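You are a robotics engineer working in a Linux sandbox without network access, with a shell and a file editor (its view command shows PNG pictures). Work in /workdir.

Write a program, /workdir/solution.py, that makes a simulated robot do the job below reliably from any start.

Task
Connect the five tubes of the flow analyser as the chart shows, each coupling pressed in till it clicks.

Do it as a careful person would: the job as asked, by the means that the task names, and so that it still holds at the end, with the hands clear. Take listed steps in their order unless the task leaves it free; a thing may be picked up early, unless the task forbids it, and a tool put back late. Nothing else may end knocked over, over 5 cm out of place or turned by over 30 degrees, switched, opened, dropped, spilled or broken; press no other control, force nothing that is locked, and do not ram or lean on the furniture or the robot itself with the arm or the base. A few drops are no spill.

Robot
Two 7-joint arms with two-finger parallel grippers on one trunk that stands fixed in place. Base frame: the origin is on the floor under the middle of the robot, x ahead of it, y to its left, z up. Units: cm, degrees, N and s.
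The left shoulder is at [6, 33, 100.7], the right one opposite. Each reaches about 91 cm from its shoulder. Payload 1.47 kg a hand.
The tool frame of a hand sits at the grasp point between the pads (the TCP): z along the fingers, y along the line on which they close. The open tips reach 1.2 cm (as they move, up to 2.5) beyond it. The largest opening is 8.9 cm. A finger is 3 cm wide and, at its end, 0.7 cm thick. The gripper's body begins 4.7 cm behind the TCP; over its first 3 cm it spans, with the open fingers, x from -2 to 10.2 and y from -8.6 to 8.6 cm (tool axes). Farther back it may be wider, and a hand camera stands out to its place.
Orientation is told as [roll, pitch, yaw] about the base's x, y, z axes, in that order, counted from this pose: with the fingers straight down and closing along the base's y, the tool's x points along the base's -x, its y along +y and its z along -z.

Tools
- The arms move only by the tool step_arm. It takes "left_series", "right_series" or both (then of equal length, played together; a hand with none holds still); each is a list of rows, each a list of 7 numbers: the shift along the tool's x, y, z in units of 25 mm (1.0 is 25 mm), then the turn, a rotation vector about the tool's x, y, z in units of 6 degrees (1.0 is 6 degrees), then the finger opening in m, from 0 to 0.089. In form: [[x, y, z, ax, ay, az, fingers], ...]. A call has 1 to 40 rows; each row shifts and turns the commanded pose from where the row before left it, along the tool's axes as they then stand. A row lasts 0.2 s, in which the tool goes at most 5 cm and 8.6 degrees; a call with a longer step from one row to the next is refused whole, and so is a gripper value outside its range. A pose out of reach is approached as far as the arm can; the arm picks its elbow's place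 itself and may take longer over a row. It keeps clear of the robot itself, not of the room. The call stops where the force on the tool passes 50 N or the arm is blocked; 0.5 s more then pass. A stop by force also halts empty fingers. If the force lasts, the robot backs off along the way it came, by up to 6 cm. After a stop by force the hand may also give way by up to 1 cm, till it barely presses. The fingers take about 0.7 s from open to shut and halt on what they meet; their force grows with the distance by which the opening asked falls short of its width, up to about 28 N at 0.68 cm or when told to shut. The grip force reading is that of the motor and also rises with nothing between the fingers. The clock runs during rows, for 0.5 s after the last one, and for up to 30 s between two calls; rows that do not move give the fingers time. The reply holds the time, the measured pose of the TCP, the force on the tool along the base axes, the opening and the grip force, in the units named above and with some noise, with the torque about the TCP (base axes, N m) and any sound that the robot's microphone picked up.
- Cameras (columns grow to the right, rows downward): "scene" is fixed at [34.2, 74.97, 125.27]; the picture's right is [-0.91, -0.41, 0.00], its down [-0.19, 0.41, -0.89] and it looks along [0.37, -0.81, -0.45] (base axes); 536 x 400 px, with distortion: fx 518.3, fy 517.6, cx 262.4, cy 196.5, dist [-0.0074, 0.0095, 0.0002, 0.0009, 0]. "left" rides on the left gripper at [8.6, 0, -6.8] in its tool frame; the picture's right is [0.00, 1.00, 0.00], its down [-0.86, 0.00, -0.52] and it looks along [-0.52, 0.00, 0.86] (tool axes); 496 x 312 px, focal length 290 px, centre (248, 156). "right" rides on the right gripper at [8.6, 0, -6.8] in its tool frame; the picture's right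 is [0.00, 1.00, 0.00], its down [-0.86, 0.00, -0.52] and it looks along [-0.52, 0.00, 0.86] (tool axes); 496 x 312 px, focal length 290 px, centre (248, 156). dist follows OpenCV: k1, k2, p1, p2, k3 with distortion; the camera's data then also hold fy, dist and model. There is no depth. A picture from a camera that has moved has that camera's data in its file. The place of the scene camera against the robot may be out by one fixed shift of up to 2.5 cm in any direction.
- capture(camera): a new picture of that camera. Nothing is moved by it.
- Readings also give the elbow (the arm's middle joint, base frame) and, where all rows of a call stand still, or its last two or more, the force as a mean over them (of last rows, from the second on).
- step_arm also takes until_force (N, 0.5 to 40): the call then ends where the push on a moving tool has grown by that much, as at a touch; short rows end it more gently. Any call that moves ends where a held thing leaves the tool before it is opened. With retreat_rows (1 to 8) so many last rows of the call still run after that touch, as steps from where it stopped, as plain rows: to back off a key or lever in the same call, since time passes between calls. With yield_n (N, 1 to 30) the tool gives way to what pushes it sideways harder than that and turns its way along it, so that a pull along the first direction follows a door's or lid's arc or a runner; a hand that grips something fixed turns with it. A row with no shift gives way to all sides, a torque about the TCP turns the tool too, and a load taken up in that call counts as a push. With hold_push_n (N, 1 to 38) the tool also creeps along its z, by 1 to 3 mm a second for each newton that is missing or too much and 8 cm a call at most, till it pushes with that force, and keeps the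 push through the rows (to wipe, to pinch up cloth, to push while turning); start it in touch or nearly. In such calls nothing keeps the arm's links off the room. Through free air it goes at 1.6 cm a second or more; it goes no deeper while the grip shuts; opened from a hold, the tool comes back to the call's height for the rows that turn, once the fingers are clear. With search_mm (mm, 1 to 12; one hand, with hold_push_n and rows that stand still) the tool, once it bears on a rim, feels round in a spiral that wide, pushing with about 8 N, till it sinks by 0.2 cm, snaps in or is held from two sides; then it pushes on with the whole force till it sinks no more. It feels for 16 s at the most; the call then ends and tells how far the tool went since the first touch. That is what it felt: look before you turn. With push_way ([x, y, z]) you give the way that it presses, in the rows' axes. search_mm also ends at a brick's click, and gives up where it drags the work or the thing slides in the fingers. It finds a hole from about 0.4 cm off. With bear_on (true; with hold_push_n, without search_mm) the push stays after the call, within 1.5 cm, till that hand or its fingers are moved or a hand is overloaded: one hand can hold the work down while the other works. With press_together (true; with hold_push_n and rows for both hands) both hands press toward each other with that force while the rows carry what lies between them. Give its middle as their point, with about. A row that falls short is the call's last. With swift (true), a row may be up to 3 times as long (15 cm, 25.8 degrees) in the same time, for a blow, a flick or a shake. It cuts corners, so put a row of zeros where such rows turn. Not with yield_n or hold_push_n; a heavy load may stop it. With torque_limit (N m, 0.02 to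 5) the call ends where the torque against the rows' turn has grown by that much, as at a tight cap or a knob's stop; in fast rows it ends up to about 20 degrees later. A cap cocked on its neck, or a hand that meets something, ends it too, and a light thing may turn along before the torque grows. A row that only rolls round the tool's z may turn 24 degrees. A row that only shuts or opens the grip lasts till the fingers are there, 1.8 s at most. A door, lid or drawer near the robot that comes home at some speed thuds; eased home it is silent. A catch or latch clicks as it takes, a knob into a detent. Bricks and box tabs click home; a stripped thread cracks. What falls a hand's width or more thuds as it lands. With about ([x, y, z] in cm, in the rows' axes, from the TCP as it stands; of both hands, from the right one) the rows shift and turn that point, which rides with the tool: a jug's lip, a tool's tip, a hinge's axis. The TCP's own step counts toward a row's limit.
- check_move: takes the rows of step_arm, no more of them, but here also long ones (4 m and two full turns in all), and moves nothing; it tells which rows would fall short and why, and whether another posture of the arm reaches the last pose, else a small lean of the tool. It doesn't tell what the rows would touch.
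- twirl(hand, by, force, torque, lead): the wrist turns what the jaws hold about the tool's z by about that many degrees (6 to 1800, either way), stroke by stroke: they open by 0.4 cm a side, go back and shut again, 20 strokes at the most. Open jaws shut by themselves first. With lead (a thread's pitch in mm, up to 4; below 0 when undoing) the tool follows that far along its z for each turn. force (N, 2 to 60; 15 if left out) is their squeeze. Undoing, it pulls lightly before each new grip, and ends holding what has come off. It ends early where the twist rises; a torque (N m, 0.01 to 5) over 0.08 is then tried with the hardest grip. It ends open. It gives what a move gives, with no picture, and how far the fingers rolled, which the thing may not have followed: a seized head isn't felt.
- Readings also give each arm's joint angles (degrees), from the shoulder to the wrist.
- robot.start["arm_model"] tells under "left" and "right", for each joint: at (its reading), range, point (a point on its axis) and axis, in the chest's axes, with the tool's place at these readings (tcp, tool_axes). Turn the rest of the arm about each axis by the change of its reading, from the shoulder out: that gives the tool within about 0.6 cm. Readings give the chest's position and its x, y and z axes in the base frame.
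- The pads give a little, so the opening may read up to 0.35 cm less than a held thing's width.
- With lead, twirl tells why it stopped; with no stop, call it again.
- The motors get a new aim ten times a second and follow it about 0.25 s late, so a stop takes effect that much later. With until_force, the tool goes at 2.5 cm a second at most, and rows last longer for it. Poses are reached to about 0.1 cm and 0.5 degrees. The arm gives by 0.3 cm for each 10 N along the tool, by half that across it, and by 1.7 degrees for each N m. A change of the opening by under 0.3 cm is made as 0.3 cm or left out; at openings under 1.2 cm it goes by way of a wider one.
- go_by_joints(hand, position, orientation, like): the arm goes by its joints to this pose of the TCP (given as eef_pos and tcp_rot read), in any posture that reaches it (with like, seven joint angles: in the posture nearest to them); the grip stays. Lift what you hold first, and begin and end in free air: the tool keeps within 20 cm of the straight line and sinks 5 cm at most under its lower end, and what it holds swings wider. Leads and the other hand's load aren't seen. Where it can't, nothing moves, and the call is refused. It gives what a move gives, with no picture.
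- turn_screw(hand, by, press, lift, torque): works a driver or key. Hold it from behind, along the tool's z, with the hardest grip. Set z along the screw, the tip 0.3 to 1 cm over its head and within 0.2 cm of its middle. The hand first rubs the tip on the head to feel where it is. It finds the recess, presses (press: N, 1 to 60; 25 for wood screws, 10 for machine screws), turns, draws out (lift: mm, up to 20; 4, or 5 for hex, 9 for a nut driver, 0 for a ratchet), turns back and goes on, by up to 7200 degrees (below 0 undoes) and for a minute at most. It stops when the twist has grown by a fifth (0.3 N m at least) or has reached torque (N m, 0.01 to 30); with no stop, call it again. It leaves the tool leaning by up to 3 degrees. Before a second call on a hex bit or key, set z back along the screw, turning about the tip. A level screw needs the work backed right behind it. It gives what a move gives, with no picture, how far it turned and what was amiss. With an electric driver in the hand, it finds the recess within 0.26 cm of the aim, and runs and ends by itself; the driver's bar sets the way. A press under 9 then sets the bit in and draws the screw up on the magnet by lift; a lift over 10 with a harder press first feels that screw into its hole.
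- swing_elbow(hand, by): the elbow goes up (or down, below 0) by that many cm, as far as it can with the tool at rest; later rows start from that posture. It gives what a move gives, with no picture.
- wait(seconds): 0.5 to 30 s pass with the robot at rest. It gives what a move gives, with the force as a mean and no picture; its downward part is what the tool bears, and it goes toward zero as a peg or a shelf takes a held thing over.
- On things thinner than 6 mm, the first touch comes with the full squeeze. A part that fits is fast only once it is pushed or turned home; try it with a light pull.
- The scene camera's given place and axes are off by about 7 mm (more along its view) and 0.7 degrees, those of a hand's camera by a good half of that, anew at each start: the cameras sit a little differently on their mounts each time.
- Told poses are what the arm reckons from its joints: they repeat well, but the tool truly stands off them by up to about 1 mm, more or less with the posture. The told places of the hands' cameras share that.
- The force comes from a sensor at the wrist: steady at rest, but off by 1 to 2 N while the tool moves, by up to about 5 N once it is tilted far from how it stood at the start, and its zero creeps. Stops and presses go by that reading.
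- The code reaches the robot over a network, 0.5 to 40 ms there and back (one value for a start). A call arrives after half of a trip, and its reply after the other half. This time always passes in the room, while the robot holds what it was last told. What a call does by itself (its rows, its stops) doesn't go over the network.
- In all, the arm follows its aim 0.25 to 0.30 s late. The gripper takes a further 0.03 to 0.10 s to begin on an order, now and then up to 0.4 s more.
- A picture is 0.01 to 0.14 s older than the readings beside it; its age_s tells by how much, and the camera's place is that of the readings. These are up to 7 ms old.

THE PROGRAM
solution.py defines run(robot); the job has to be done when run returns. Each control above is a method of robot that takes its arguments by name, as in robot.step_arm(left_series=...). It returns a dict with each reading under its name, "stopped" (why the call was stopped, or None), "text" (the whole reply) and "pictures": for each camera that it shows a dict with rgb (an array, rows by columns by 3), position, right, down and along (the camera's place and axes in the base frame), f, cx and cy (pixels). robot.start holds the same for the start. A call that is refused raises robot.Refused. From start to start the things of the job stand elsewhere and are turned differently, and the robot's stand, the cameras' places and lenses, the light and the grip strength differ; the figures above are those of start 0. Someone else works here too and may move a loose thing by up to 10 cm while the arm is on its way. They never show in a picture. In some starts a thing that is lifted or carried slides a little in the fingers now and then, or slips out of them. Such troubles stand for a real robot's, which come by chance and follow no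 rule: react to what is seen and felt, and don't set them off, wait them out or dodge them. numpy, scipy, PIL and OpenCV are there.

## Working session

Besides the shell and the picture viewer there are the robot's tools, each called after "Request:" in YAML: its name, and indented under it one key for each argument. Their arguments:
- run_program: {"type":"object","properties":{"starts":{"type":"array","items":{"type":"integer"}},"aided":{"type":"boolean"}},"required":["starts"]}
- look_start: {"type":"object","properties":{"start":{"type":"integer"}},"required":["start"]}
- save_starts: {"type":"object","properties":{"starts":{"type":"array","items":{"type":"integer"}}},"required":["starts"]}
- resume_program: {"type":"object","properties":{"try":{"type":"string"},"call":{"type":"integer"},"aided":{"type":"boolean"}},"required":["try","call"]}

Start 0 reads:
t: 0.0
left_eef_pos: [35.1, 17.3, 110.54]
left_tcp_rot: [0.0, 0.0, -0.1]
left_contact_force: [0.0, 0.0, 0.0]
left_torque: [0.0, 0.0, 0.0]
left_gripper_width: 8.87
left_grasp_force: 0.0
left_joint angles: [63.0, -31.8, -24.5, 120.2, -12.6, 89.2, -138.1]
left_elbow: [2.8, 44.1, 128.08]
right_eef_pos: [43.21, -16.58, 107.63]
right_tcp_rot: [0.1, -0.1, 0.0]
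right_contact_force: [0.0, 0.0, 0.0]
right_torque: [0.0, 0.0, 0.0]
right_gripper_width: 8.87
right_grasp_force: 0.0
right_joint angles: [55.1, -16.0, -26.8, 113.6, -7.2, 80.7, -149.7]
right_elbow: [5.91, -37.29, 130.2]
chest position: [-0.0, -0.0, 100.7]
chest axes: [[1.0, -0.0002, 0.0], [0.0002, 1.0, 0.0], [0.0, 0.0, 1.0]]
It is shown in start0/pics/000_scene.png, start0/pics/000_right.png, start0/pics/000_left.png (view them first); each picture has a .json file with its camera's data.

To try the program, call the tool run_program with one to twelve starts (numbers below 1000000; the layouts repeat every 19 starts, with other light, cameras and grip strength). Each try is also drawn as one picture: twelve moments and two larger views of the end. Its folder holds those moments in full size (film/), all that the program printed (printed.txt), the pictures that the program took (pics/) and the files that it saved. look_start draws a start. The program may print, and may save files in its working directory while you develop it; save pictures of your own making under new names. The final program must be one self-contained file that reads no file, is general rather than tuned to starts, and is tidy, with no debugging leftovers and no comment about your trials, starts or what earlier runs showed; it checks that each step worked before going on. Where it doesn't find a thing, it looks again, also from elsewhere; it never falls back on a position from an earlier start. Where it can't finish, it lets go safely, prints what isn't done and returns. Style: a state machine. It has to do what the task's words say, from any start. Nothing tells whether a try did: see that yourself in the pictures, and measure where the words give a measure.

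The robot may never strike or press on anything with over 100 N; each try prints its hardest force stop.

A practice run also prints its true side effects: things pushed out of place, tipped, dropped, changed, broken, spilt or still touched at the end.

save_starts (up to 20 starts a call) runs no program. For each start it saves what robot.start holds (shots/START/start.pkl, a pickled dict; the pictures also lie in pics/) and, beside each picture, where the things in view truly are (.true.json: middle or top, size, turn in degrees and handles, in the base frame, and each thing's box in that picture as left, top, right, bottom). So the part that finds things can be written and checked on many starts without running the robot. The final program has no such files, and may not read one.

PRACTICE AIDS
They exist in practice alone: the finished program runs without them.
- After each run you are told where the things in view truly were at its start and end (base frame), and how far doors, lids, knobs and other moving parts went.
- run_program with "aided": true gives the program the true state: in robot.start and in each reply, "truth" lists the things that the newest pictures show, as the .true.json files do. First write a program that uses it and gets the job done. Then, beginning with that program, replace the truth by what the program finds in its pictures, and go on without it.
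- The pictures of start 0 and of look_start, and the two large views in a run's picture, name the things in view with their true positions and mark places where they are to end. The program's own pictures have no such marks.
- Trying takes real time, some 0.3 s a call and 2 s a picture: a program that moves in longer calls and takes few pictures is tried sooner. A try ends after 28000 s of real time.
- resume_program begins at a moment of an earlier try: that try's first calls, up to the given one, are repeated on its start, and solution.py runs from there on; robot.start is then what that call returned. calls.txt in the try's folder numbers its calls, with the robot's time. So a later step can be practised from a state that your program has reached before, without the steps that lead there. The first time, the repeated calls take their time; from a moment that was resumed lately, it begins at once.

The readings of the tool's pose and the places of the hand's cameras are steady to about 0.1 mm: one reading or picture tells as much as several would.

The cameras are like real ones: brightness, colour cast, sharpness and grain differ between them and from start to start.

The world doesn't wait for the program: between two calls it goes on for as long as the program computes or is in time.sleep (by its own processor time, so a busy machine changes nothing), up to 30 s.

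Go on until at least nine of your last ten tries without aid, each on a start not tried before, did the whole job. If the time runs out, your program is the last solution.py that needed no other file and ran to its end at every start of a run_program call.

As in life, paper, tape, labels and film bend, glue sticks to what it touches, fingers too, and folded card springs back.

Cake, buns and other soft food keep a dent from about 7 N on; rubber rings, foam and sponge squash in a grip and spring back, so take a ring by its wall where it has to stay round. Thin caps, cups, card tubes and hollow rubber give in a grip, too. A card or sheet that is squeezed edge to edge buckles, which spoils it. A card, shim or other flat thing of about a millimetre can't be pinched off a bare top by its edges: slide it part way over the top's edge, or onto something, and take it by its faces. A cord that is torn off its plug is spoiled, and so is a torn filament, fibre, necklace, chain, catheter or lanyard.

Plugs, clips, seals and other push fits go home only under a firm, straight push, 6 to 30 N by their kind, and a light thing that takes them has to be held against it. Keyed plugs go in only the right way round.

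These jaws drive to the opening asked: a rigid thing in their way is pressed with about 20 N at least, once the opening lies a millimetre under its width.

```bash
cd /workdir && ls -laR . | head -50 && for f in start0/pics/*.json; do echo $f; cat $f; echo; done; nproc; free -g; python3 -c "import cv2, numpy, scipy; print(cv2.__version__, numpy.__version__, scipy.__version__)"
```

```text
.:
total 16
drwxr-xr-x  4 agent agent 4096 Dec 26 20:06 .
drwxr-xr-x 22 root  root  4096 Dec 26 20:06 ..
drwxr-xr-x  2 agent agent 4096 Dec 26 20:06 pics
drwxr-xr-x  3 agent agent 4096 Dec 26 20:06 start0

./pics:
total 8
drwxr-xr-x 2 agent agent 4096 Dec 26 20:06 .
drwxr-xr-x 4 agent agent 4096 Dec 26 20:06 ..

./start0:
total 12
drwxr-xr-x 3 agent agent 4096 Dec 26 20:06 .
drwxr-xr-x 4 agent agent 4096 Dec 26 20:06 ..
drwxr-xr-x 2 agent agent 4096 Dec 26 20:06 pics

./start0/pics:
total 788
drwxr-xr-x 2 agent agent   4096 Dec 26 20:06 .
drwxr-xr-x 3 agent agent   4096 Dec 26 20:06 ..
-rw-r--r-- 1 agent agent    195 Jan  1  1970 000_left.json
-rw-r--r-- 1 agent agent 202297 Jan  1  1970 000_left.png
-rw-r--r-- 1 agent agent    196 Jan  1  1970 000_right.json
-rw-r--r-- 1 agent agent 255027 Jan  1  1970 000_right.png
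-rw-r--r-- 1 agent agent    272 Jan  1  1970 000_scene.json
-rw-r--r-- 1 agent agent 319564 Jan  1  1970 000_scene.png
start0/pics/000_left.json
{"position": [26.62, 17.36, 117.31], "right": [0.0028, 1.0, -0.0022], "down": [0.8557, -0.0013, 0.5176], "along": [0.5176, -0.0033, -0.8557], "f": 290.1, "cx": 248.0, "cy": 156.0, "age_s": 0.087}
start0/pics/000_right.json
{"position": [34.67, -16.58, 114.33], "right": [0.0009, 1.0, -0.0009], "down": [0.8549, -0.0003, 0.5188], "along": [0.5188, -0.0011, -0.8549], "f": 290.1, "cx": 248.0, "cy": 156.0, "age_s": 0.079}
start0/pics/000_scene.json
{"position": [34.2, 74.97, 125.27], "right": [-0.9109, -0.4125, 0.0], "down": [-0.1861, 0.411, -0.8924], "along": [0.3682, -0.813, -0.4512], "f": 518.3, "cx": 262.4, "cy": 196.5, "fy": 517.6, "dist": [-0.0074, 0.0095, 0.0002, 0.0009, 0], "model": "radial", "age_s": 0.077}
2
               total        used        free      shared  buff/cache   available
Mem:               3           0           3           0           0           3
Swap:              0           0           0
4.12.0 2.3.5 1.16.1
```

View /workdir/start0/pics/000_scene.png

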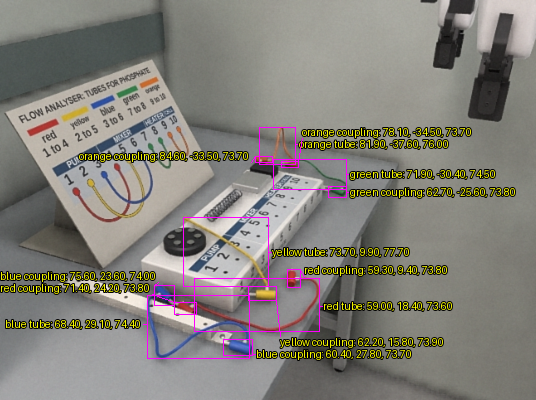

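View /workdir/start0/pics/000_right.png

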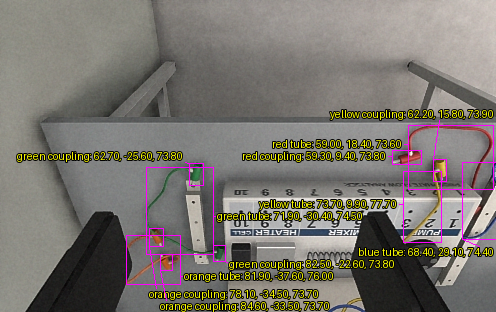

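View /workdir/start0/pics/000_left.png

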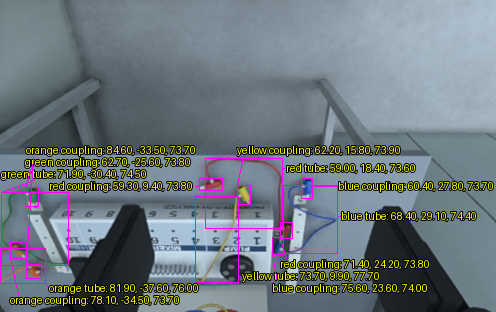

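Request:
save_starts:
  starts: [0,1,2,3,4,5,6,7,8,9,10,11,12,13,14,15,16,17,18]

```text
shots/0: start.pkl, pics/000_scene.true.json, pics/000_right.true.json, pics/000_left.true.json
shots/1: start.pkl, pics/000_scene.true.json, pics/000_right.true.json, pics/000_left.true.json
shots/2: start.pkl, pics/000_scene.true.json, pics/000_right.true.json, pics/000_left.true.json
shots/3: start.pkl, pics/000_scene.true.json, pics/000_right.true.json, pics/000_left.true.json
shots/4: start.pkl, pics/000_scene.true.json, pics/000_right.true.json, pics/000_left.true.json
shots/5: start.pkl, pics/000_scene.true.json, pics/000_right.true.json, pics/000_left.true.json
shots/6: start.pkl, pics/000_scene.true.json, pics/000_right.true.json, pics/000_left.true.json
shots/7: start.pkl, pics/000_scene.true.json, pics/000_right.true.json, pics/000_left.true.json
shots/8: start.pkl, pics/000_scene.true.json, pics/000_right.true.json, pics/000_left.true.json
shots/9: start.pkl, pics/000_scene.true.json, pics/000_right.true.json, pics/000_left.true.json
shots/10: start.pkl, pics/000_scene.true.json, pics/000_right.true.json, pics/000_left.true.json
shots/11: start.pkl, pics/000_scene.true.json, pics/000_right.true.json, pics/000_left.true.json
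shots/12: start.pkl, pics/000_scene.true.json, pics/000_right.true.json, pics/000_left.true.json
shots/13: start.pkl, pics/000_scene.true.json, pics/000_right.true.json, pics/000_left.true.json
shots/14: start.pkl, pics/000_scene.true.json, pics/000_right.true.json, pics/000_left.true.json
shots/15: start.pkl, pics/000_scene.true.json, pics/000_right.true.json, pics/000_left.true.json
shots/16: start.pkl, pics/000_scene.true.json, pics/000_right.true.json, pics/000_left.true.json
shots/17: start.pkl, pics/000_scene.true.json, pics/000_right.true.json, pics/000_left.true.json
shots/18: start.pkl, pics/000_scene.true.json, pics/000_right.true.json, pics/000_left.true.json
```

```bash
cd /workdir && ls -R shots/0; cat shots/0/pics/000_scene.true.json; echo; python3 -c "
import pickle
d=pickle.load(open('shots/0/start.pkl','rb'))
for k,v in d.items():
    if k=='pictures':
        for c,p in v.items(): print(c,{a:(b if a!='rgb' else b.shape) for a,b in p.items()})
    else: print(k,repr(v))
"
```

```text
shots/0:
pics
start.pkl

shots/0/pics:
000_left.json
000_left.png
000_left.true.json
000_right.json
000_right.png
000_right.true.json
000_scene.json
000_scene.png
000_scene.true.json
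{"time_s": 0.0, "things": [{"name": "red tube", "centre": [59.0, 18.4, 73.6], "corners": [[70.4, 23.6, 74.0], [70.4, 23.6, 74.0], [54.1, 12.6, 73.2], [56.0, 9.1, 73.9]], "top_z": 74.1, "box": [194, 278, 319, 331]}, {"name": "red coupling", "centre": [59.3, 9.4, 73.8], "size": [1.5, 2.1, 4.3], "yaw": 20.0, "tilt": 90, "foot_top_z": [72.9, 74.7], "box": [287, 269, 300, 287]}, {"name": "red coupling", "centre": [71.4, 24.2, 73.8], "size": [1.5, 2.1, 4.3], "yaw": 54.0, "tilt": 88, "foot_top_z": [72.9, 74.8], "box": [174, 302, 196, 314]}, {"name": "yellow tube", "centre": [73.7, 9.9, 77.7], "corners": [[82.6, 6.2, 77.6], [61.8, 14.8, 74.3], [61.8, 14.8, 74.3], [83.6, 1.9, 74.0]], "top_z": 79.0, "box": [183, 217, 268, 286]}, {"name": "yellow coupling", "centre": [62.2, 15.8, 73.9], "size": [1.5, 2.1, 4.3], "yaw": 112.0, "tilt": 90, "foot_top_z": [72.7, 75.1], "box": [248, 286, 276, 300]}, {"name": "blue tube", "centre": [68.4, 29.1, 74.4], "corners": [[76.6, 24.2, 74.3], [70.0, 33.6, 73.3], [59.7, 26.9, 73.7], [60.3, 25.0, 73.7]], "top_z": 75.8, "box": [147, 295, 249, 358]}, {"name": "blue coupling", "centre": [60.4, 27.8, 73.7], "size": [1.5, 2.1, 4.3], "yaw": -86.0, "tilt": 90, "foot_top_z": [72.9, 74.5], "box": [223, 339, 252, 355]}, {"name": "blue coupling", "centre": [75.6, 23.6, 74.0], "size": [1.5, 2.1, 4.3], "yaw": -162.0, "tilt": 77, "foot_top_z": [72.6, 75.3], "box": [154, 285, 174, 305]}, {"name": "green tube", "centre": [71.9, -30.4, 74.5], "corners": [[78.3, -29.2, 75.5], [81.6, -23.3, 73.9], [61.7, -26.2, 73.9], [62.5, -29.6, 74.1]], "top_z": 75.7, "box": [273, 159, 346, 189]}, {"name": "green coupling", "centre": [62.7, -25.6, 73.8], "size": [1.5, 2.1, 4.3], "yaw": 70.0, "tilt": 90, "foot_top_z": [72.9, 74.6], "box": [328, 186, 346, 197]}, {"name": "green coupling",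 "centre": [82.5, -22.6, 73.8], "size": [1.5, 2.1, 4.3], "yaw": 75.0, "tilt": 90, "foot_top_z": [72.9, 74.7]}, {"name": "orange tube", "centre": [81.9, -37.6, 76.0], "corners": [[84.9, -31.6, 73.7], [82.4, -31.2, 74.2], [78.7, -38.6, 73.3], [83.3, -42.8, 77.7]], "top_z": 80.5, "box": [259, 127, 295, 164]}, {"name": "orange coupling", "centre": [78.1, -34.5, 73.7], "size": [1.5, 2.1, 4.3], "yaw": -80.0, "tilt": 90, "foot_top_z": [72.9, 74.5], "box": [281, 161, 298, 167]}, {"name": "orange coupling", "centre": [84.6, -33.5, 73.7], "size": [1.5, 2.1, 4.3], "yaw": 105.0, "tilt": 90, "foot_top_z": [72.9, 74.5], "box": [255, 156, 272, 162]}]}
stopped None
text 't: 0.0\nleft_eef_pos: [35.1, 17.3, 110.54]\nleft_tcp_rot: [0.0, 0.0, -0.1]\nleft_contact_force: [0.0, 0.0, 0.0]\nleft_torque: [0.0, 0.0, 0.0]\nleft_gripper_width: 8.87\nleft_grasp_force: 0.0\nleft_joint angles: [63.0, -31.8, -24.5, 120.2, -12.6, 89.2, -138.1]\nleft_elbow: [2.8, 44.1, 128.08]\nright_eef_pos: [43.21, -16.58, 107.63]\nright_tcp_rot: [0.1, -0.1, 0.0]\nright_contact_force: [0.0, 0.0, 0.0]\nright_torque: [0.0, 0.0, 0.0]\nright_gripper_width: 8.87\nright_grasp_force: 0.0\nright_joint angles: [55.1, -16.0, -26.8, 113.6, -7.2, 80.7, -149.7]\nright_elbow: [5.91, -37.29, 130.2]\nchest position: [-0.0, -0.0, 100.7]\nchest axes: [[1.0, -0.0002, 0.0], [0.0002, 1.0, 0.0], [0.0, 0.0, 1.0]]'
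t 0.0
left_eef_pos [35.1, 17.3, 110.54]
left_tcp_rot [0.0, 0.0, -0.1]
left_contact_force [0.0, 0.0, 0.0]
left_torque [0.0, 0.0, 0.0]
left_gripper_width 8.87
left_grasp_force 0.0
left_joint angles [63.0, -31.8, -24.5, 120.2, -12.6, 89.2, -138.1]
left_elbow [2.8, 44.1, 128.08]
right_eef_pos [43.21, -16.58, 107.63]
right_tcp_rot [0.1, -0.1, 0.0]
right_contact_force [0.0, 0.0, 0.0]
right_torque [0.0, 0.0, 0.0]
right_gripper_width 8.87
right_grasp_force 0.0
right_joint angles [55.1, -16.0, -26.8, 113.6, -7.2, 80.7, -149.7]
right_elbow [5.91, -37.29, 130.2]
chest position [-0.0, -0.0, 100.7]
chest axes [[1.0, -0.0002, 0.0], [0.0002, 1.0, 0.0], [0.0, 0.0, 1.0]]
scene {'position': array([ 34.2 ,  74.97, 125.27]), 'right': array([-0.9109, -0.4125,  0.    ]), 'down': array([-0.1861,  0.411 , -0.8924]), 'along': array([ 0.3682, -0.813 , -0.4512]), 'f': 518.3, 'cx': 262.4, 'cy': 196.5, 'fy': 517.6, 'dist': array([-0.0074,  0.0095,  0.0002,  0.0009,  0.    ]), 'model': 'radial', 'age_s': 0.077, 'rgb': (400, 536, 3)}
right {'position': array([ 34.67, -16.58, 114.33]), 'right': array([ 9.e-04,  1.e+00, -9.e-04]), 'down': array([ 8.549e-01, -3.000e-04,  5.188e-01]), 'along': array([ 0.5188, -0.0011, -0.8549]), 'f': 290.1, 'cx': 248.0, 'cy': 156.0, 'age_s': 0.079, 'rgb': (312, 496, 3)}
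left {'position': array([ 26.62,  17.36, 117.31]), 'right': array([ 0.0028,  1.    , -0.0022]), 'down': array([ 0.8557, -0.0013,  0.5176]), 'along': array([ 0.5176, -0.0033, -0.8557]), 'f': 290.1, 'cx': 248.0, 'cy': 156.0, 'age_s': 0.087, 'rgb': (312, 496, 3)}
arm_model {'left': {'at': [62.97, -31.76, -24.51, 120.2, -12.6, 89.19, -138.13], 'range': [[-175.0, 175.0], [-116.0, 118.0], [-175.0, 175.0], [-3.0, 181.0], [-175.0, 175.0], [-95.0, 178.0], [-175.0, 175.0]], 'point': [[6.0, 33.0, 0.0], [6.0, 33.0, 0.0], [-1.01, 46.74, 24.91], [2.78, 44.11, 27.43], [29.45, 22.4, 34.52], [29.45, 22.4, 34.52], [35.11, 17.32, 24.82]], 'axis': [[0.0, 0.0, -1.0], [0.8908, 0.4544, 0.0], [0.2392, -0.4689, -0.8502], [0.6502, 0.7277, -0.2184], [-0.7436, 0.6685, 0.0138], [0.6686, 0.7437, -0.0003], [-0.0001, 0.0005, 1.0]], 'slides': [False, False, False, False, False, False, False], 'tcp': [35.11, 17.31, 9.84], 'tool_axes': [[-1.0, 0.0015, -0.0001], [0.0015, 1.0, -0.0005], [0.0001, -0.0005, -1.0]]}, 'right': {'at': [55.06, -16.0, -26.78, 113.61, -7.21, 80.74, -149.68], 'range': [[-175.0, 175.0], [-116.0, 118.0], [-175.0, 175.0], [-3.0, 181.0], [-175.0, 175.0], [-95.0, 178.0], [-175.0, 175.0]], 'point': [[6.0, -33.0, 0.0], [6.0, -33.0, 0.0], [1.38, -39.62, 28.17], [5.9, -37.28, 29.46], [36.63, -20.43, 31.58], [36.63, -20.43, 31.58], [43.2, -16.58, 21.89]], 'axis': [[0.0, 0.0, 1.0], [-0.8198, 0.5727, 0.0], [-0.1578, -0.2259, 0.9613], [-0.4837, 0.8664, 0.1242], [0.852, 0.4986, -0.1595], [-0.505, 0.8631, 0.0003], [0.0011, 0.001, -1.0]], 'slides': [False, False, False, False, False, False, False], 'tcp': [43.22, -16.56, 6.92], 'tool_axes': [[-1.0, -0.0002, -0.0011], [-0.0002, 1.0, 0.001], [0.0011, 0.001, -1.0]]}}
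```

```bash
cd /workdir && mkdir -p v && cat > tools.py <<'E'
import cv2, numpy as np
def up(path,out,s=3,box=None):
    im=cv2.imread(path)
    if box: im=im[box[1]:box[3],box[0]:box[2]]
    cv2.imwrite(out,cv2.resize(im,None,fx=s,fy=s,interpolation=cv2.INTER_CUBIC))
def grid(paths,out,cols=3,s=1,labels=None):
    ims=[cv2.imread(p) if isinstance(p,str) else p for p in paths]
    h=max(i.shape[0] for i in ims); w=max(i.shape[1] for i in ims)
    rows=(len(ims)+cols-1)//cols
    G=np.zeros((rows*h,cols*w,3),np.uint8)
    for k,i in enumerate(ims):
        i=i.copy()
        if labels: cv2.putText(i,str(labels[k]),(3,14),0,0.5,(0,255,255),1)
        G[k//cols*h:k//cols*h+i.shape[0],k%cols*w:k%cols*w+i.shape[1]]=i
    if s!=1: G=cv2.resize(G,None,fx=s,fy=s,interpolation=cv2.INTER_CUBIC if s>1 else cv2.INTER_AREA)
    cv2.imwrite(out,G)
E
python3 -c "
from tools import *
up('shots/0/pics/000_scene.png','v/a.png',3)
grid([f'shots/{i}/pics/000_scene.png' for i in range(1,10)],'v/b.png',3,labels=range(1,10))
grid([f'shots/{i}/pics/000_scene.png' for i in range(10,19)],'v/c.png',3,labels=range(10,19))
"
```

```text
(no output)
```

View /workdir/v/a.png

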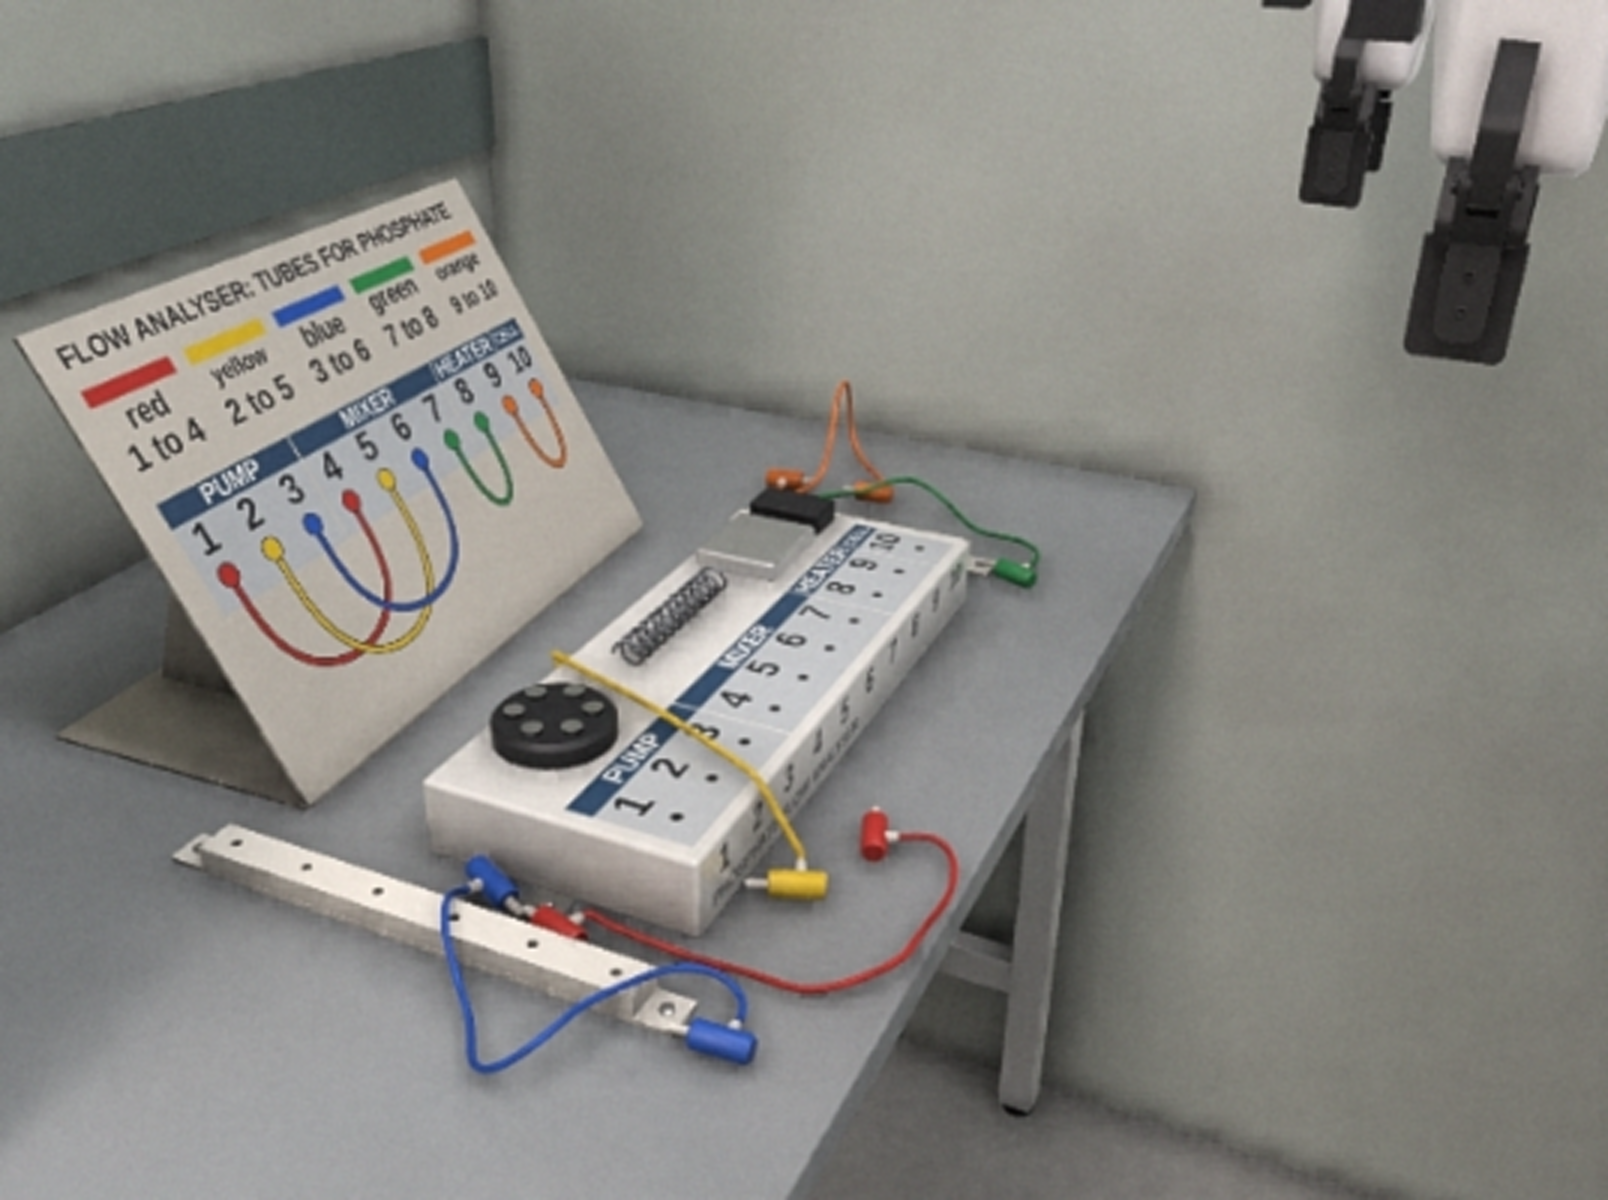

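View /workdir/v/b.png

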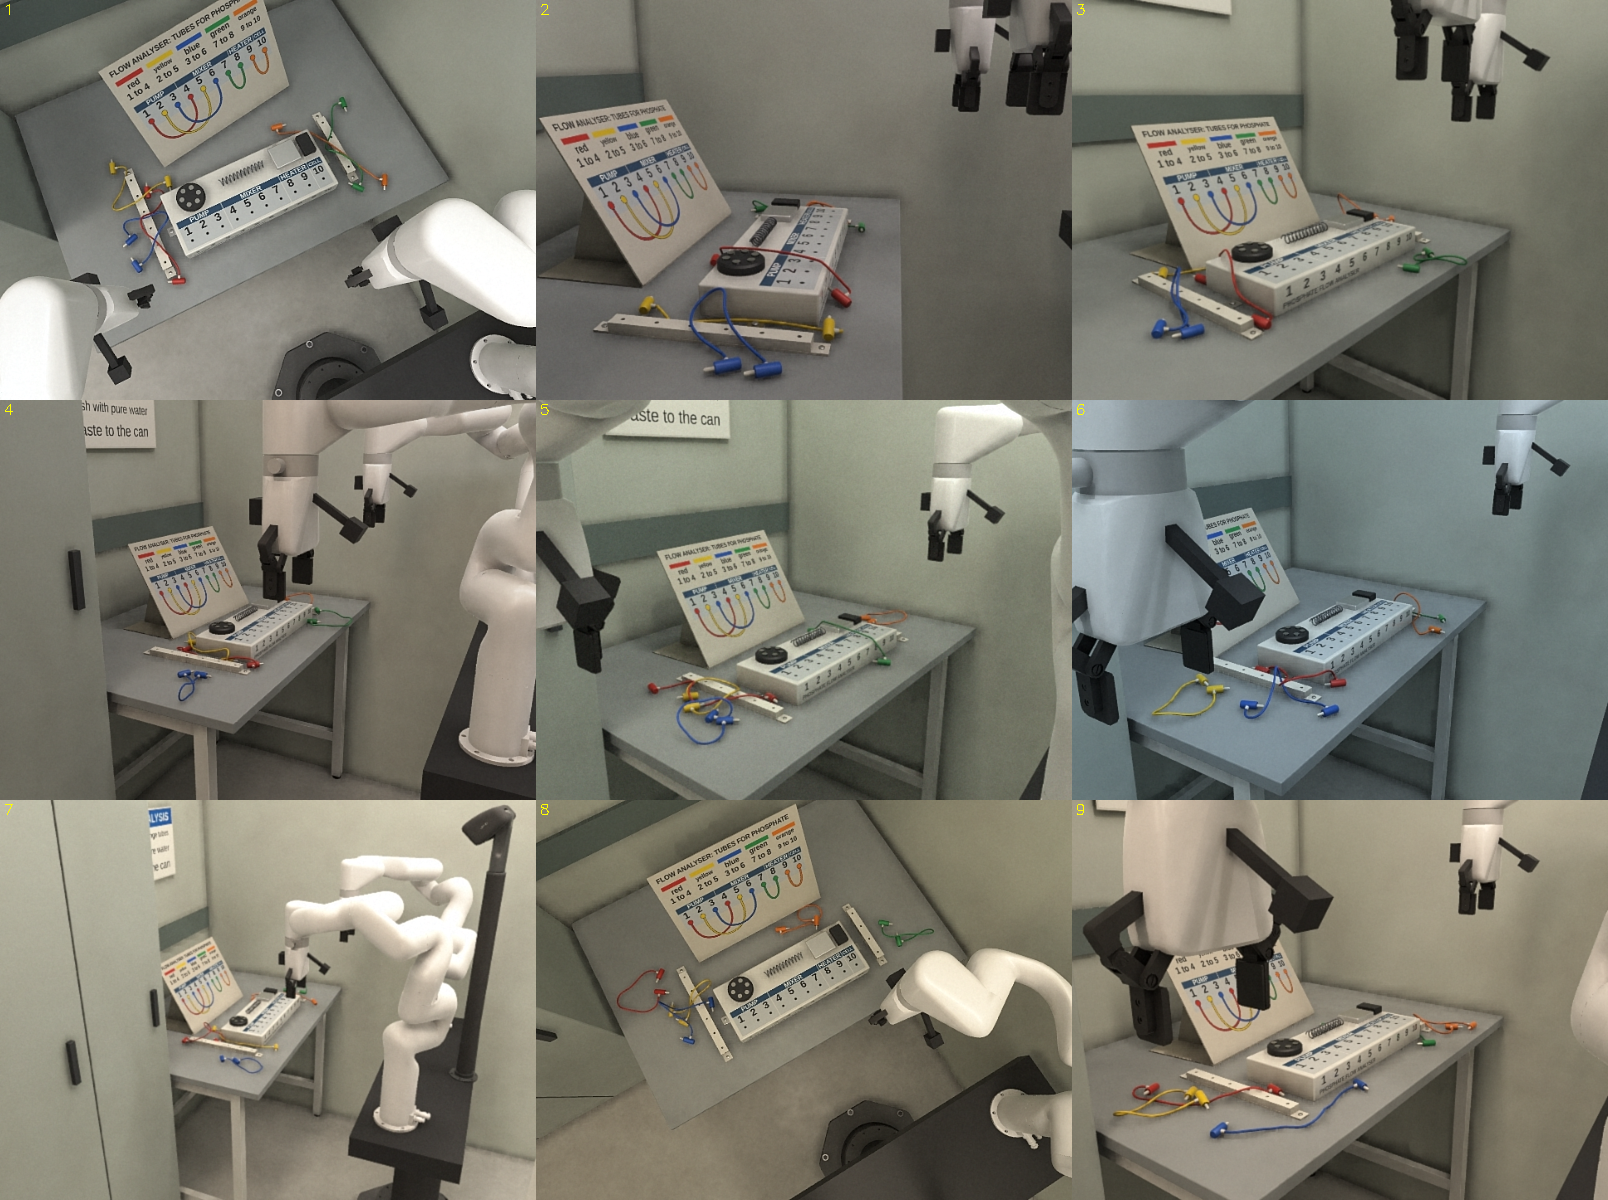

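View /workdir/v/c.png

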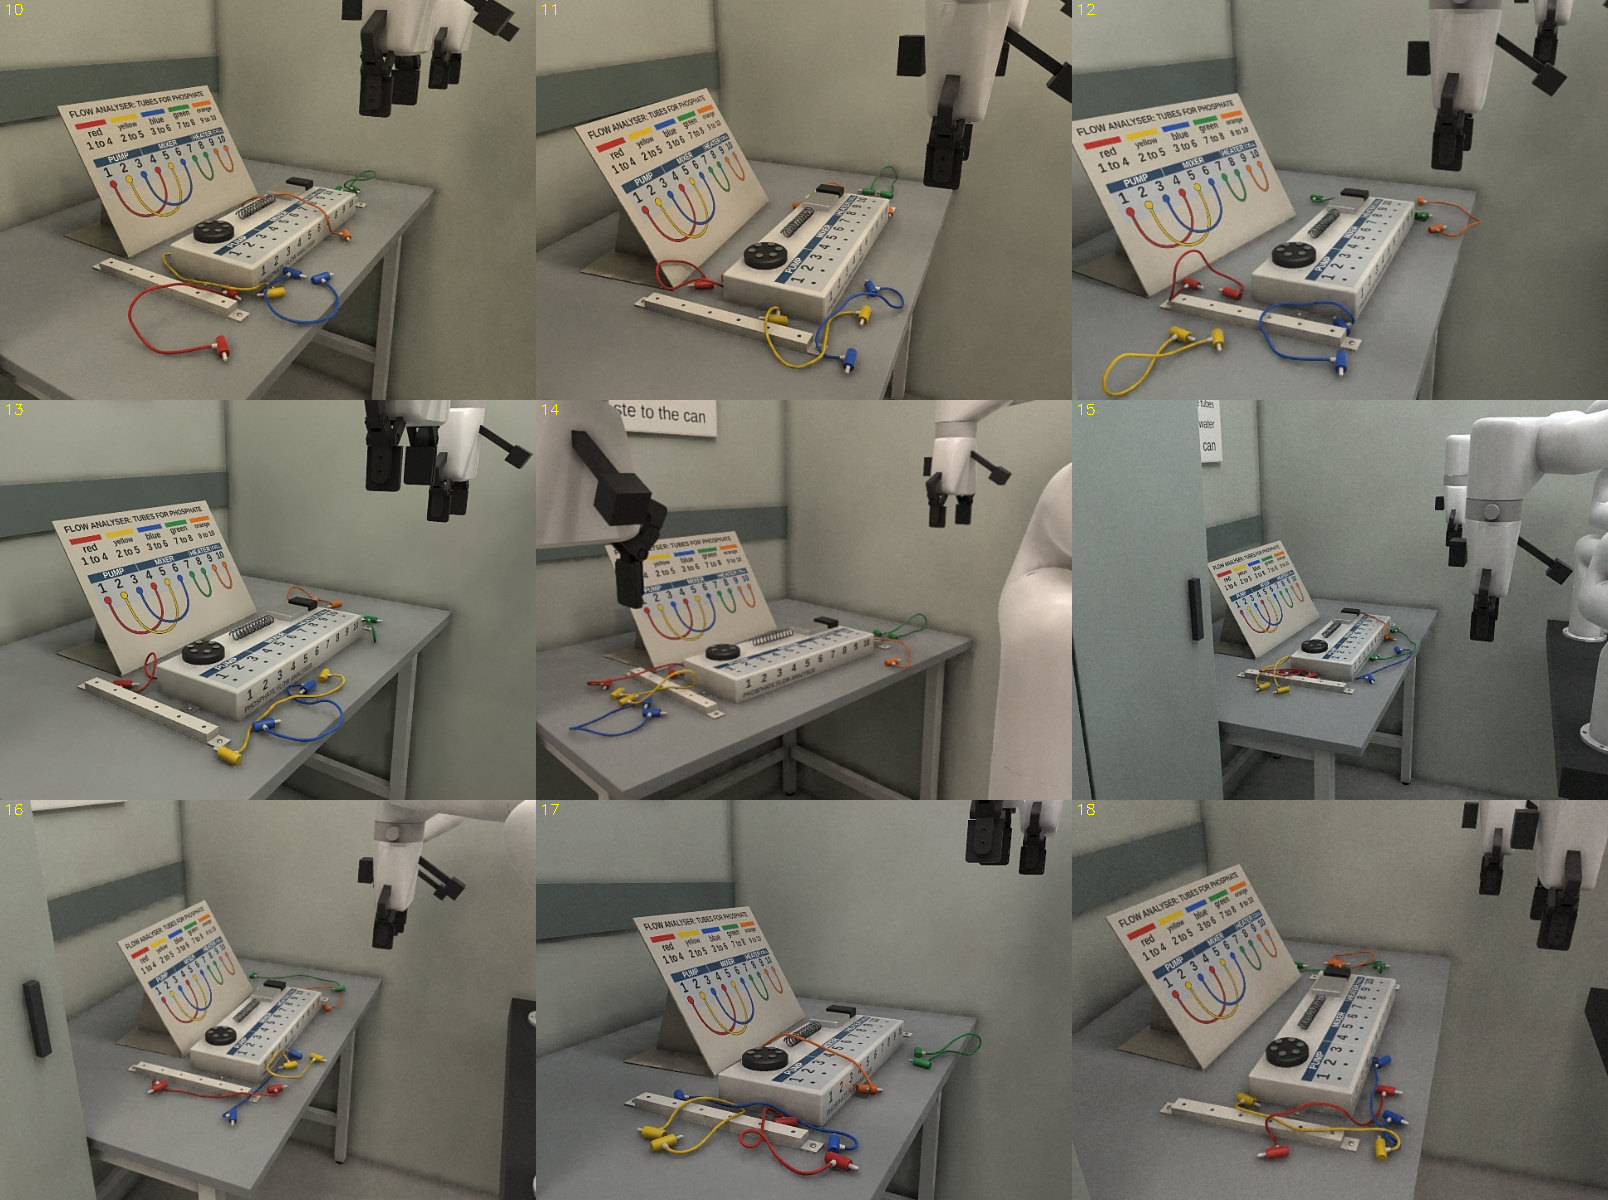

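```bash
cd /workdir && python3 -c "
import json,pickle
for s in range(19):
    T={}
    for c in ['scene','left','right']:
        for t in json.load(open(f'shots/{s}/pics/000_{c}.true.json'))['things']:
            T[(t['name'],tuple(t['centre']))]=t
    d=pickle.load(open(f'shots/{s}/start.pkl','rb'))
    print(s,'L',d['left_eef_pos'],d['left_tcp_rot'],'R',d['right_eef_pos'],'chest',d['chest position'],'cam',d['pictures']['scene']['position'], set(k[0] for k in T if 'coupling' not in k[0] and 'tube' not in k[0]))
    print('   ',' | '.join('%s %.0f,%.0f,%.1f y%.0f t%.0f'%(k[0][0],*t['centre'],t['yaw'],t['tilt']) for k,t in T.items() if 'coupling' in k[0]))
"
python3 -c "
from tools import *
grid([f'shots/{i}/pics/000_{c}.png' for i in range(0,6) for c in ['left','right']],'v/b.png',3)
"
```

```text
0 L [35.1, 17.3, 110.54] [0.0, 0.0, -0.1] R [43.21, -16.58, 107.63] chest [-0.0, -0.0, 100.7] cam [ 34.2   74.97 125.27] set()
    r 59,9,73.8 y20 t90 | r 71,24,73.8 y54 t88 | y 62,16,73.9 y112 t90 | b 60,28,73.7 y-86 t90 | b 76,24,74.0 y-162 t77 | g 63,-26,73.8 y70 t90 | g 82,-23,73.8 y75 t90 | o 78,-34,73.7 y-80 t90 | o 85,-34,73.7 y105 t90
1 L [50.55, 33.01, 102.29] [0.3, 0.1, -0.2] R [37.58, -11.05, 106.65] chest [0.01, 0.01, 100.71] cam [ 37.79  11.07 173.82] set()
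    r 56,26,73.8 y159 t90 | r 81,24,73.8 y77 t90 | y 80,19,73.7 y82 t90 | y 91,30,73.8 y76 t90 | b 64,34,73.7 y26 t90 | b 70,33,73.7 y18 t90 | g 80,-34,73.8 y-101 t90 | g 58,-26,73.8 y127 t90 | o 82,-15,73.7 y171 t90 | o 56,-32,73.8 y-123 t90
2 L [41.76, 20.06, 103.97] [0.0, -0.1, 0.1] R [44.18, -13.79, 101.11] chest [0.01, -0.0, 100.7] cam [ 54.04  79.06 107.2 ] set()
    r 62,9,74.4 y95 t107 | r 86,-3,73.9 y0 t86 | y 89,15,73.7 y-170 t90 | y 63,18,74.1 y109 t100 | b 69,28,73.7 y-62 t90 | b 74,28,73.7 y-60 t90 | g 87,-35,73.7 y-46 t90 | g 62,-26,73.8 y-175 t90 | o 72,-28,74.0 y-171 t97 | o 67,-29,73.7 y-106 t90
3 L [36.0, 15.49, 108.68] [0.1, -0.1, -0.1] R [43.89, -14.52, 102.99] chest [0.0, 0.0, 100.69] cam [ 11.85  64.01 106.79] set()
    r 60,19,73.7 y-87 t90 | r 79,15,73.7 y-88 t90 | y 86,20,73.9 y-173 t81 | b 65,28,73.7 y-18 t90 | b 69,29,73.7 y-134 t90 | g 54,-13,73.7 y-76 t90 | g 55,-22,73.7 y51 t90 | o 75,-40,73.7 y32 t90
4 L [34.83, 60.81, 107.8] [0.0, 0.0, 0.0] R [43.62, -15.66, 107.1] chest [0.0, 0.0, 100.7] cam [  5.51 129.54 125.81] set()
    r 63,18,73.8 y-46 t90 | r 84,17,73.8 y170 t90 | y 70,19,73.8 y-66 t90 | y 86,11,73.8 y109 t90 | b 71,29,73.7 y95 t90 | b 75,30,73.7 y-30 t90 | g 62,-21,73.7 y88 t90 | g 65,-32,74.2 y32 t90 | o 80,-39,73.7 y69 t90 | o 83,-38,73.7 y-161 t90
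5 L [45.58, 66.15, 103.29] [0.0, -0.1, 0.1] R [42.99, -17.1, 102.34] chest [-0.0, -0.01, 100.69] cam [  2.85  86.48 121.04] set()
    r 88,24,73.7 y-108 t90 | r 65,14,74.0 y-75 t98 | y 74,25,73.8 y-21 t90 | y 79,23,73.8 y-41 t94 | b 66,25,73.8 y-46 t90 | b 69,25,73.8 y20 t90 | g 57,-18,73.9 y119 t92 | g 82,-26,73.8 y-64 t90 | o 74,-43,73.7 y176 t90 | o 78,-45,73.8 y118 t90
6 L [45.42, 66.33, 103.04] [0.0, 0.0, 0.0] R [41.03, -21.36, 106.41] chest [0.0, -0.0, 100.7] cam [ 12.23  91.66 122.35] set()
    r 63,10,73.7 y-44 t90 | r 79,14,73.7 y-83 t90 | y 80,25,73.7 y134 t90 | y 85,24,73.8 y-112 t90 | b 71,26,73.7 y113 t90 | b 58,20,73.7 y6 t90 | g 58,-35,73.8 y-144 t90 | o 73,-33,74.3 y127 t93 | o 56,-27,73.8 y-100 t90
7 L [43.19, 16.8, 103.03] [0.0, 0.0, 0.1] R [38.24, -26.12, 109.71] chest [-0.0, -0.01, 100.69] cam [-11.38 167.4  168.06] set()
    r 77,9,73.7 y-125 t90 | r 88,13,74.2 y-49 t85 | y 83,-0,73.7 y-158 t90 | y 55,6,73.8 y-158 t90 | b 64,19,73.8 y58 t90 | b 69,20,73.8 y35 t90 | g 64,-49,73.7 y-101 t90 | g 70,-48,73.7 y112 t90 | o 55,-40,74.0 y-158 t103
8 L [32.78, 62.8, 102.34] [0.0, 0.1, 0.0] R [44.38, -13.11, 102.53] chest [-0.0, 0.0, 100.7] cam [ 39.73  13.57 190.64] set()
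    r 84,35,73.8 y-36 t90 | r 90,34,73.7 y39 t90 | y 74,33,73.8 y126 t90 | y 78,34,73.8 y56 t90 | b 68,35,73.8 y133 t90 | b 74,24,73.9 y-116 t87 | g 64,-34,73.7 y-109 t90 | g 70,-33,73.7 y139 t90 | o 84,-5,73.8 y-31 t88 | o 81,-15,73.9 y135 t79
9 L [34.81, 60.89, 106.33] [0.1, 0.1, 0.0] R [43.58, -15.63, 106.55] chest [-0.01, -0.01, 100.7] cam [  3.14  88.29 116.86] set()
    r 87,31,73.9 y-128 t94 | r 67,19,74.2 y-142 t87 | y 75,29,74.0 y131 t66 | y 80,28,73.8 y-152 t90 | b 56,7,73.7 y68 t90 | b 65,34,73.8 y12 t90 | g 82,-18,73.7 y-111 t90 | g 56,-21,73.7 y-42 t90 | o 52,-38,73.8 y-179 t90 | o 55,-35,73.8 y-63 t90
10 L [40.16, 22.93, 104.74] [0.0, 0.0, 0.0] R [42.98, -17.15, 103.64] chest [-0.01, 0.0, 100.68] cam [ 25.29  74.79 110.33] set()
    r 56,35,73.8 y-135 t90 | r 62,24,73.8 y-110 t90 | y 57,20,73.8 y135 t90 | b 52,11,73.7 y154 t90 | b 57,13,73.8 y-94 t90 | g 65,-35,73.8 y-135 t90 | g 69,-33,73.8 y14 t90 | o 56,-6,73.8 y-143 t90
11 L [44.03, 14.26, 102.57] [0.0, -0.1, 0.0] R [41.67, -20.11, 108.65] chest [-0.02, -0.0, 100.7] cam [ 39.79  62.75 115.11] set()
    r 82,4,73.7 y-61 t90 | y 55,3,73.7 y4 t90 | y 66,9,74.5 y144 t109 | b 56,-6,73.8 y32 t90 | b 54,13,73.7 y7 t90 | g 64,-49,73.8 y74 t90 | g 68,-50,73.7 y-88 t90 | o 60,-38,73.8 y-167 t90 | o 79,-34,73.7 y129 t90
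12 L [47.33, 24.78, 100.69] [-0.1, 0.0, 0.1] R [38.02, -9.69, 109.5] chest [-0.0, -0.0, 100.71] cam [ 41.13  83.93 113.05] set()
    r 80,21,73.7 y-100 t90 | r 87,22,73.7 y78 t90 | y 75,34,73.7 y36 t90 | y 80,34,73.8 y-97 t90 | b 58,32,73.8 y-161 t90 | b 61,24,73.8 y44 t90 | g 58,-23,73.9 y-108 t80 | g 84,-26,73.7 y77 t90 | o 60,-34,73.8 y13 t90 | o 54,-17,73.8 y-39 t90
13 L [37.3, 11.78, 108.74] [-0.1, 0.0, -0.1] R [41.49, -20.44, 101.81] chest [-0.0, 0.01, 100.7] cam [ 17.46  63.16 111.8 ] set()
    r 82,14,73.7 y126 t90 | y 55,19,73.7 y-92 t90 | y 56,-9,73.8 y17 t90 | b 57,-3,73.7 y0 t90 | b 55,10,73.8 y-30 t90 | g 61,-40,73.7 y93 t90 | g 68,-33,74.0 y152 t87 | o 74,-45,73.7 y152 t90
14 L [32.95, 62.66, 104.25] [0.0, 0.0, 0.0] R [43.69, -15.38, 106.12] chest [-0.01, -0.0, 100.71] cam [ -9.31  80.71 113.  ] set()
    r 86,21,73.7 y-114 t90 | r 90,35,73.7 y49 t90 | y 79,35,73.8 y13 t90 | y 84,35,73.7 y-147 t90 | b 70,35,73.7 y131 t90 | b 76,34,73.8 y-130 t90 | g 68,-34,73.8 y67 t90 | g 73,-34,73.7 y-117 t90 | o 56,-17,73.7 y169 t90 | o 76,-23,73.8 y47 t90
15 L [30.89, 64.43, 106.33] [0.0, 0.0, 0.0] R [44.93, -11.2, 105.61] chest [0.01, -0.01, 100.69] cam [ 26.97 141.4  130.76] set()
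    r 82,24,73.8 y37 t90 | r 76,24,73.9 y85 t83 | y 79,33,73.7 y-41 t90 | y 84,33,73.8 y160 t90 | b 58,-3,73.8 y21 t89 | b 60,20,73.8 y-171 t86 | g 63,5,73.8 y-18 t90 | g 62,-20,73.8 y-29 t90 | o 62,-11,74.1 y-143 t87
16 L [40.14, 23.09, 109.93] [0.0, -0.1, 0.0] R [44.92, -11.1, 101.78] chest [-0.01, 0.01, 100.71] cam [ 24.47 109.8  135.15] set()
    r 83,32,74.1 y121 t82 | r 60,22,73.8 y-68 t89 | y 56,8,73.7 y77 t90 | y 62,13,73.8 y121 t87 | b 62,8,74.1 y-166 t100 | b 64,35,73.8 y63 t87 | g 64,-33,74.2 y61 t86 | g 91,-35,73.7 y-176 t90 | o 63,-20,73.8 y34 t90 | o 75,-22,74.2 y22 t83
17 L [40.86, 21.69, 108.96] [0.1, -0.1, 0.0] R [37.99, -9.67, 108.17] chest [0.01, -0.01, 100.71] cam [ 33.38  79.57 105.21] set()
    r 64,24,73.9 y-141 t94 | r 53,30,73.8 y-101 t90 | y 75,35,73.7 y157 t90 | y 78,34,73.8 y93 t90 | b 82,23,73.7 y-135 t90 | b 56,26,73.7 y-159 t90 | g 53,-9,73.8 y73 t90 | g 55,-14,73.8 y14 t90 | o 57,8,73.9 y-100 t81
18 L [37.43, 11.81, 106.7] [0.0, 0.1, 0.2] R [43.32, -16.38, 104.58] chest [-0.01, -0.02, 100.72] cam [ 46.82  69.34 124.74] set()
    r 55,4,73.7 y91 t90 | r 68,22,73.7 y-61 t90 | y 54,17,73.8 y15 t90 | y 76,13,73.8 y-107 t90 | b 58,-4,73.7 y-31 t90 | b 53,11,74.0 y-28 t97 | g 65,-46,73.7 y104 t90 | g 86,-41,73.7 y85 t90 | o 75,-44,73.7 y125 t90 | o 78,-45,73.8 y116 t90
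```

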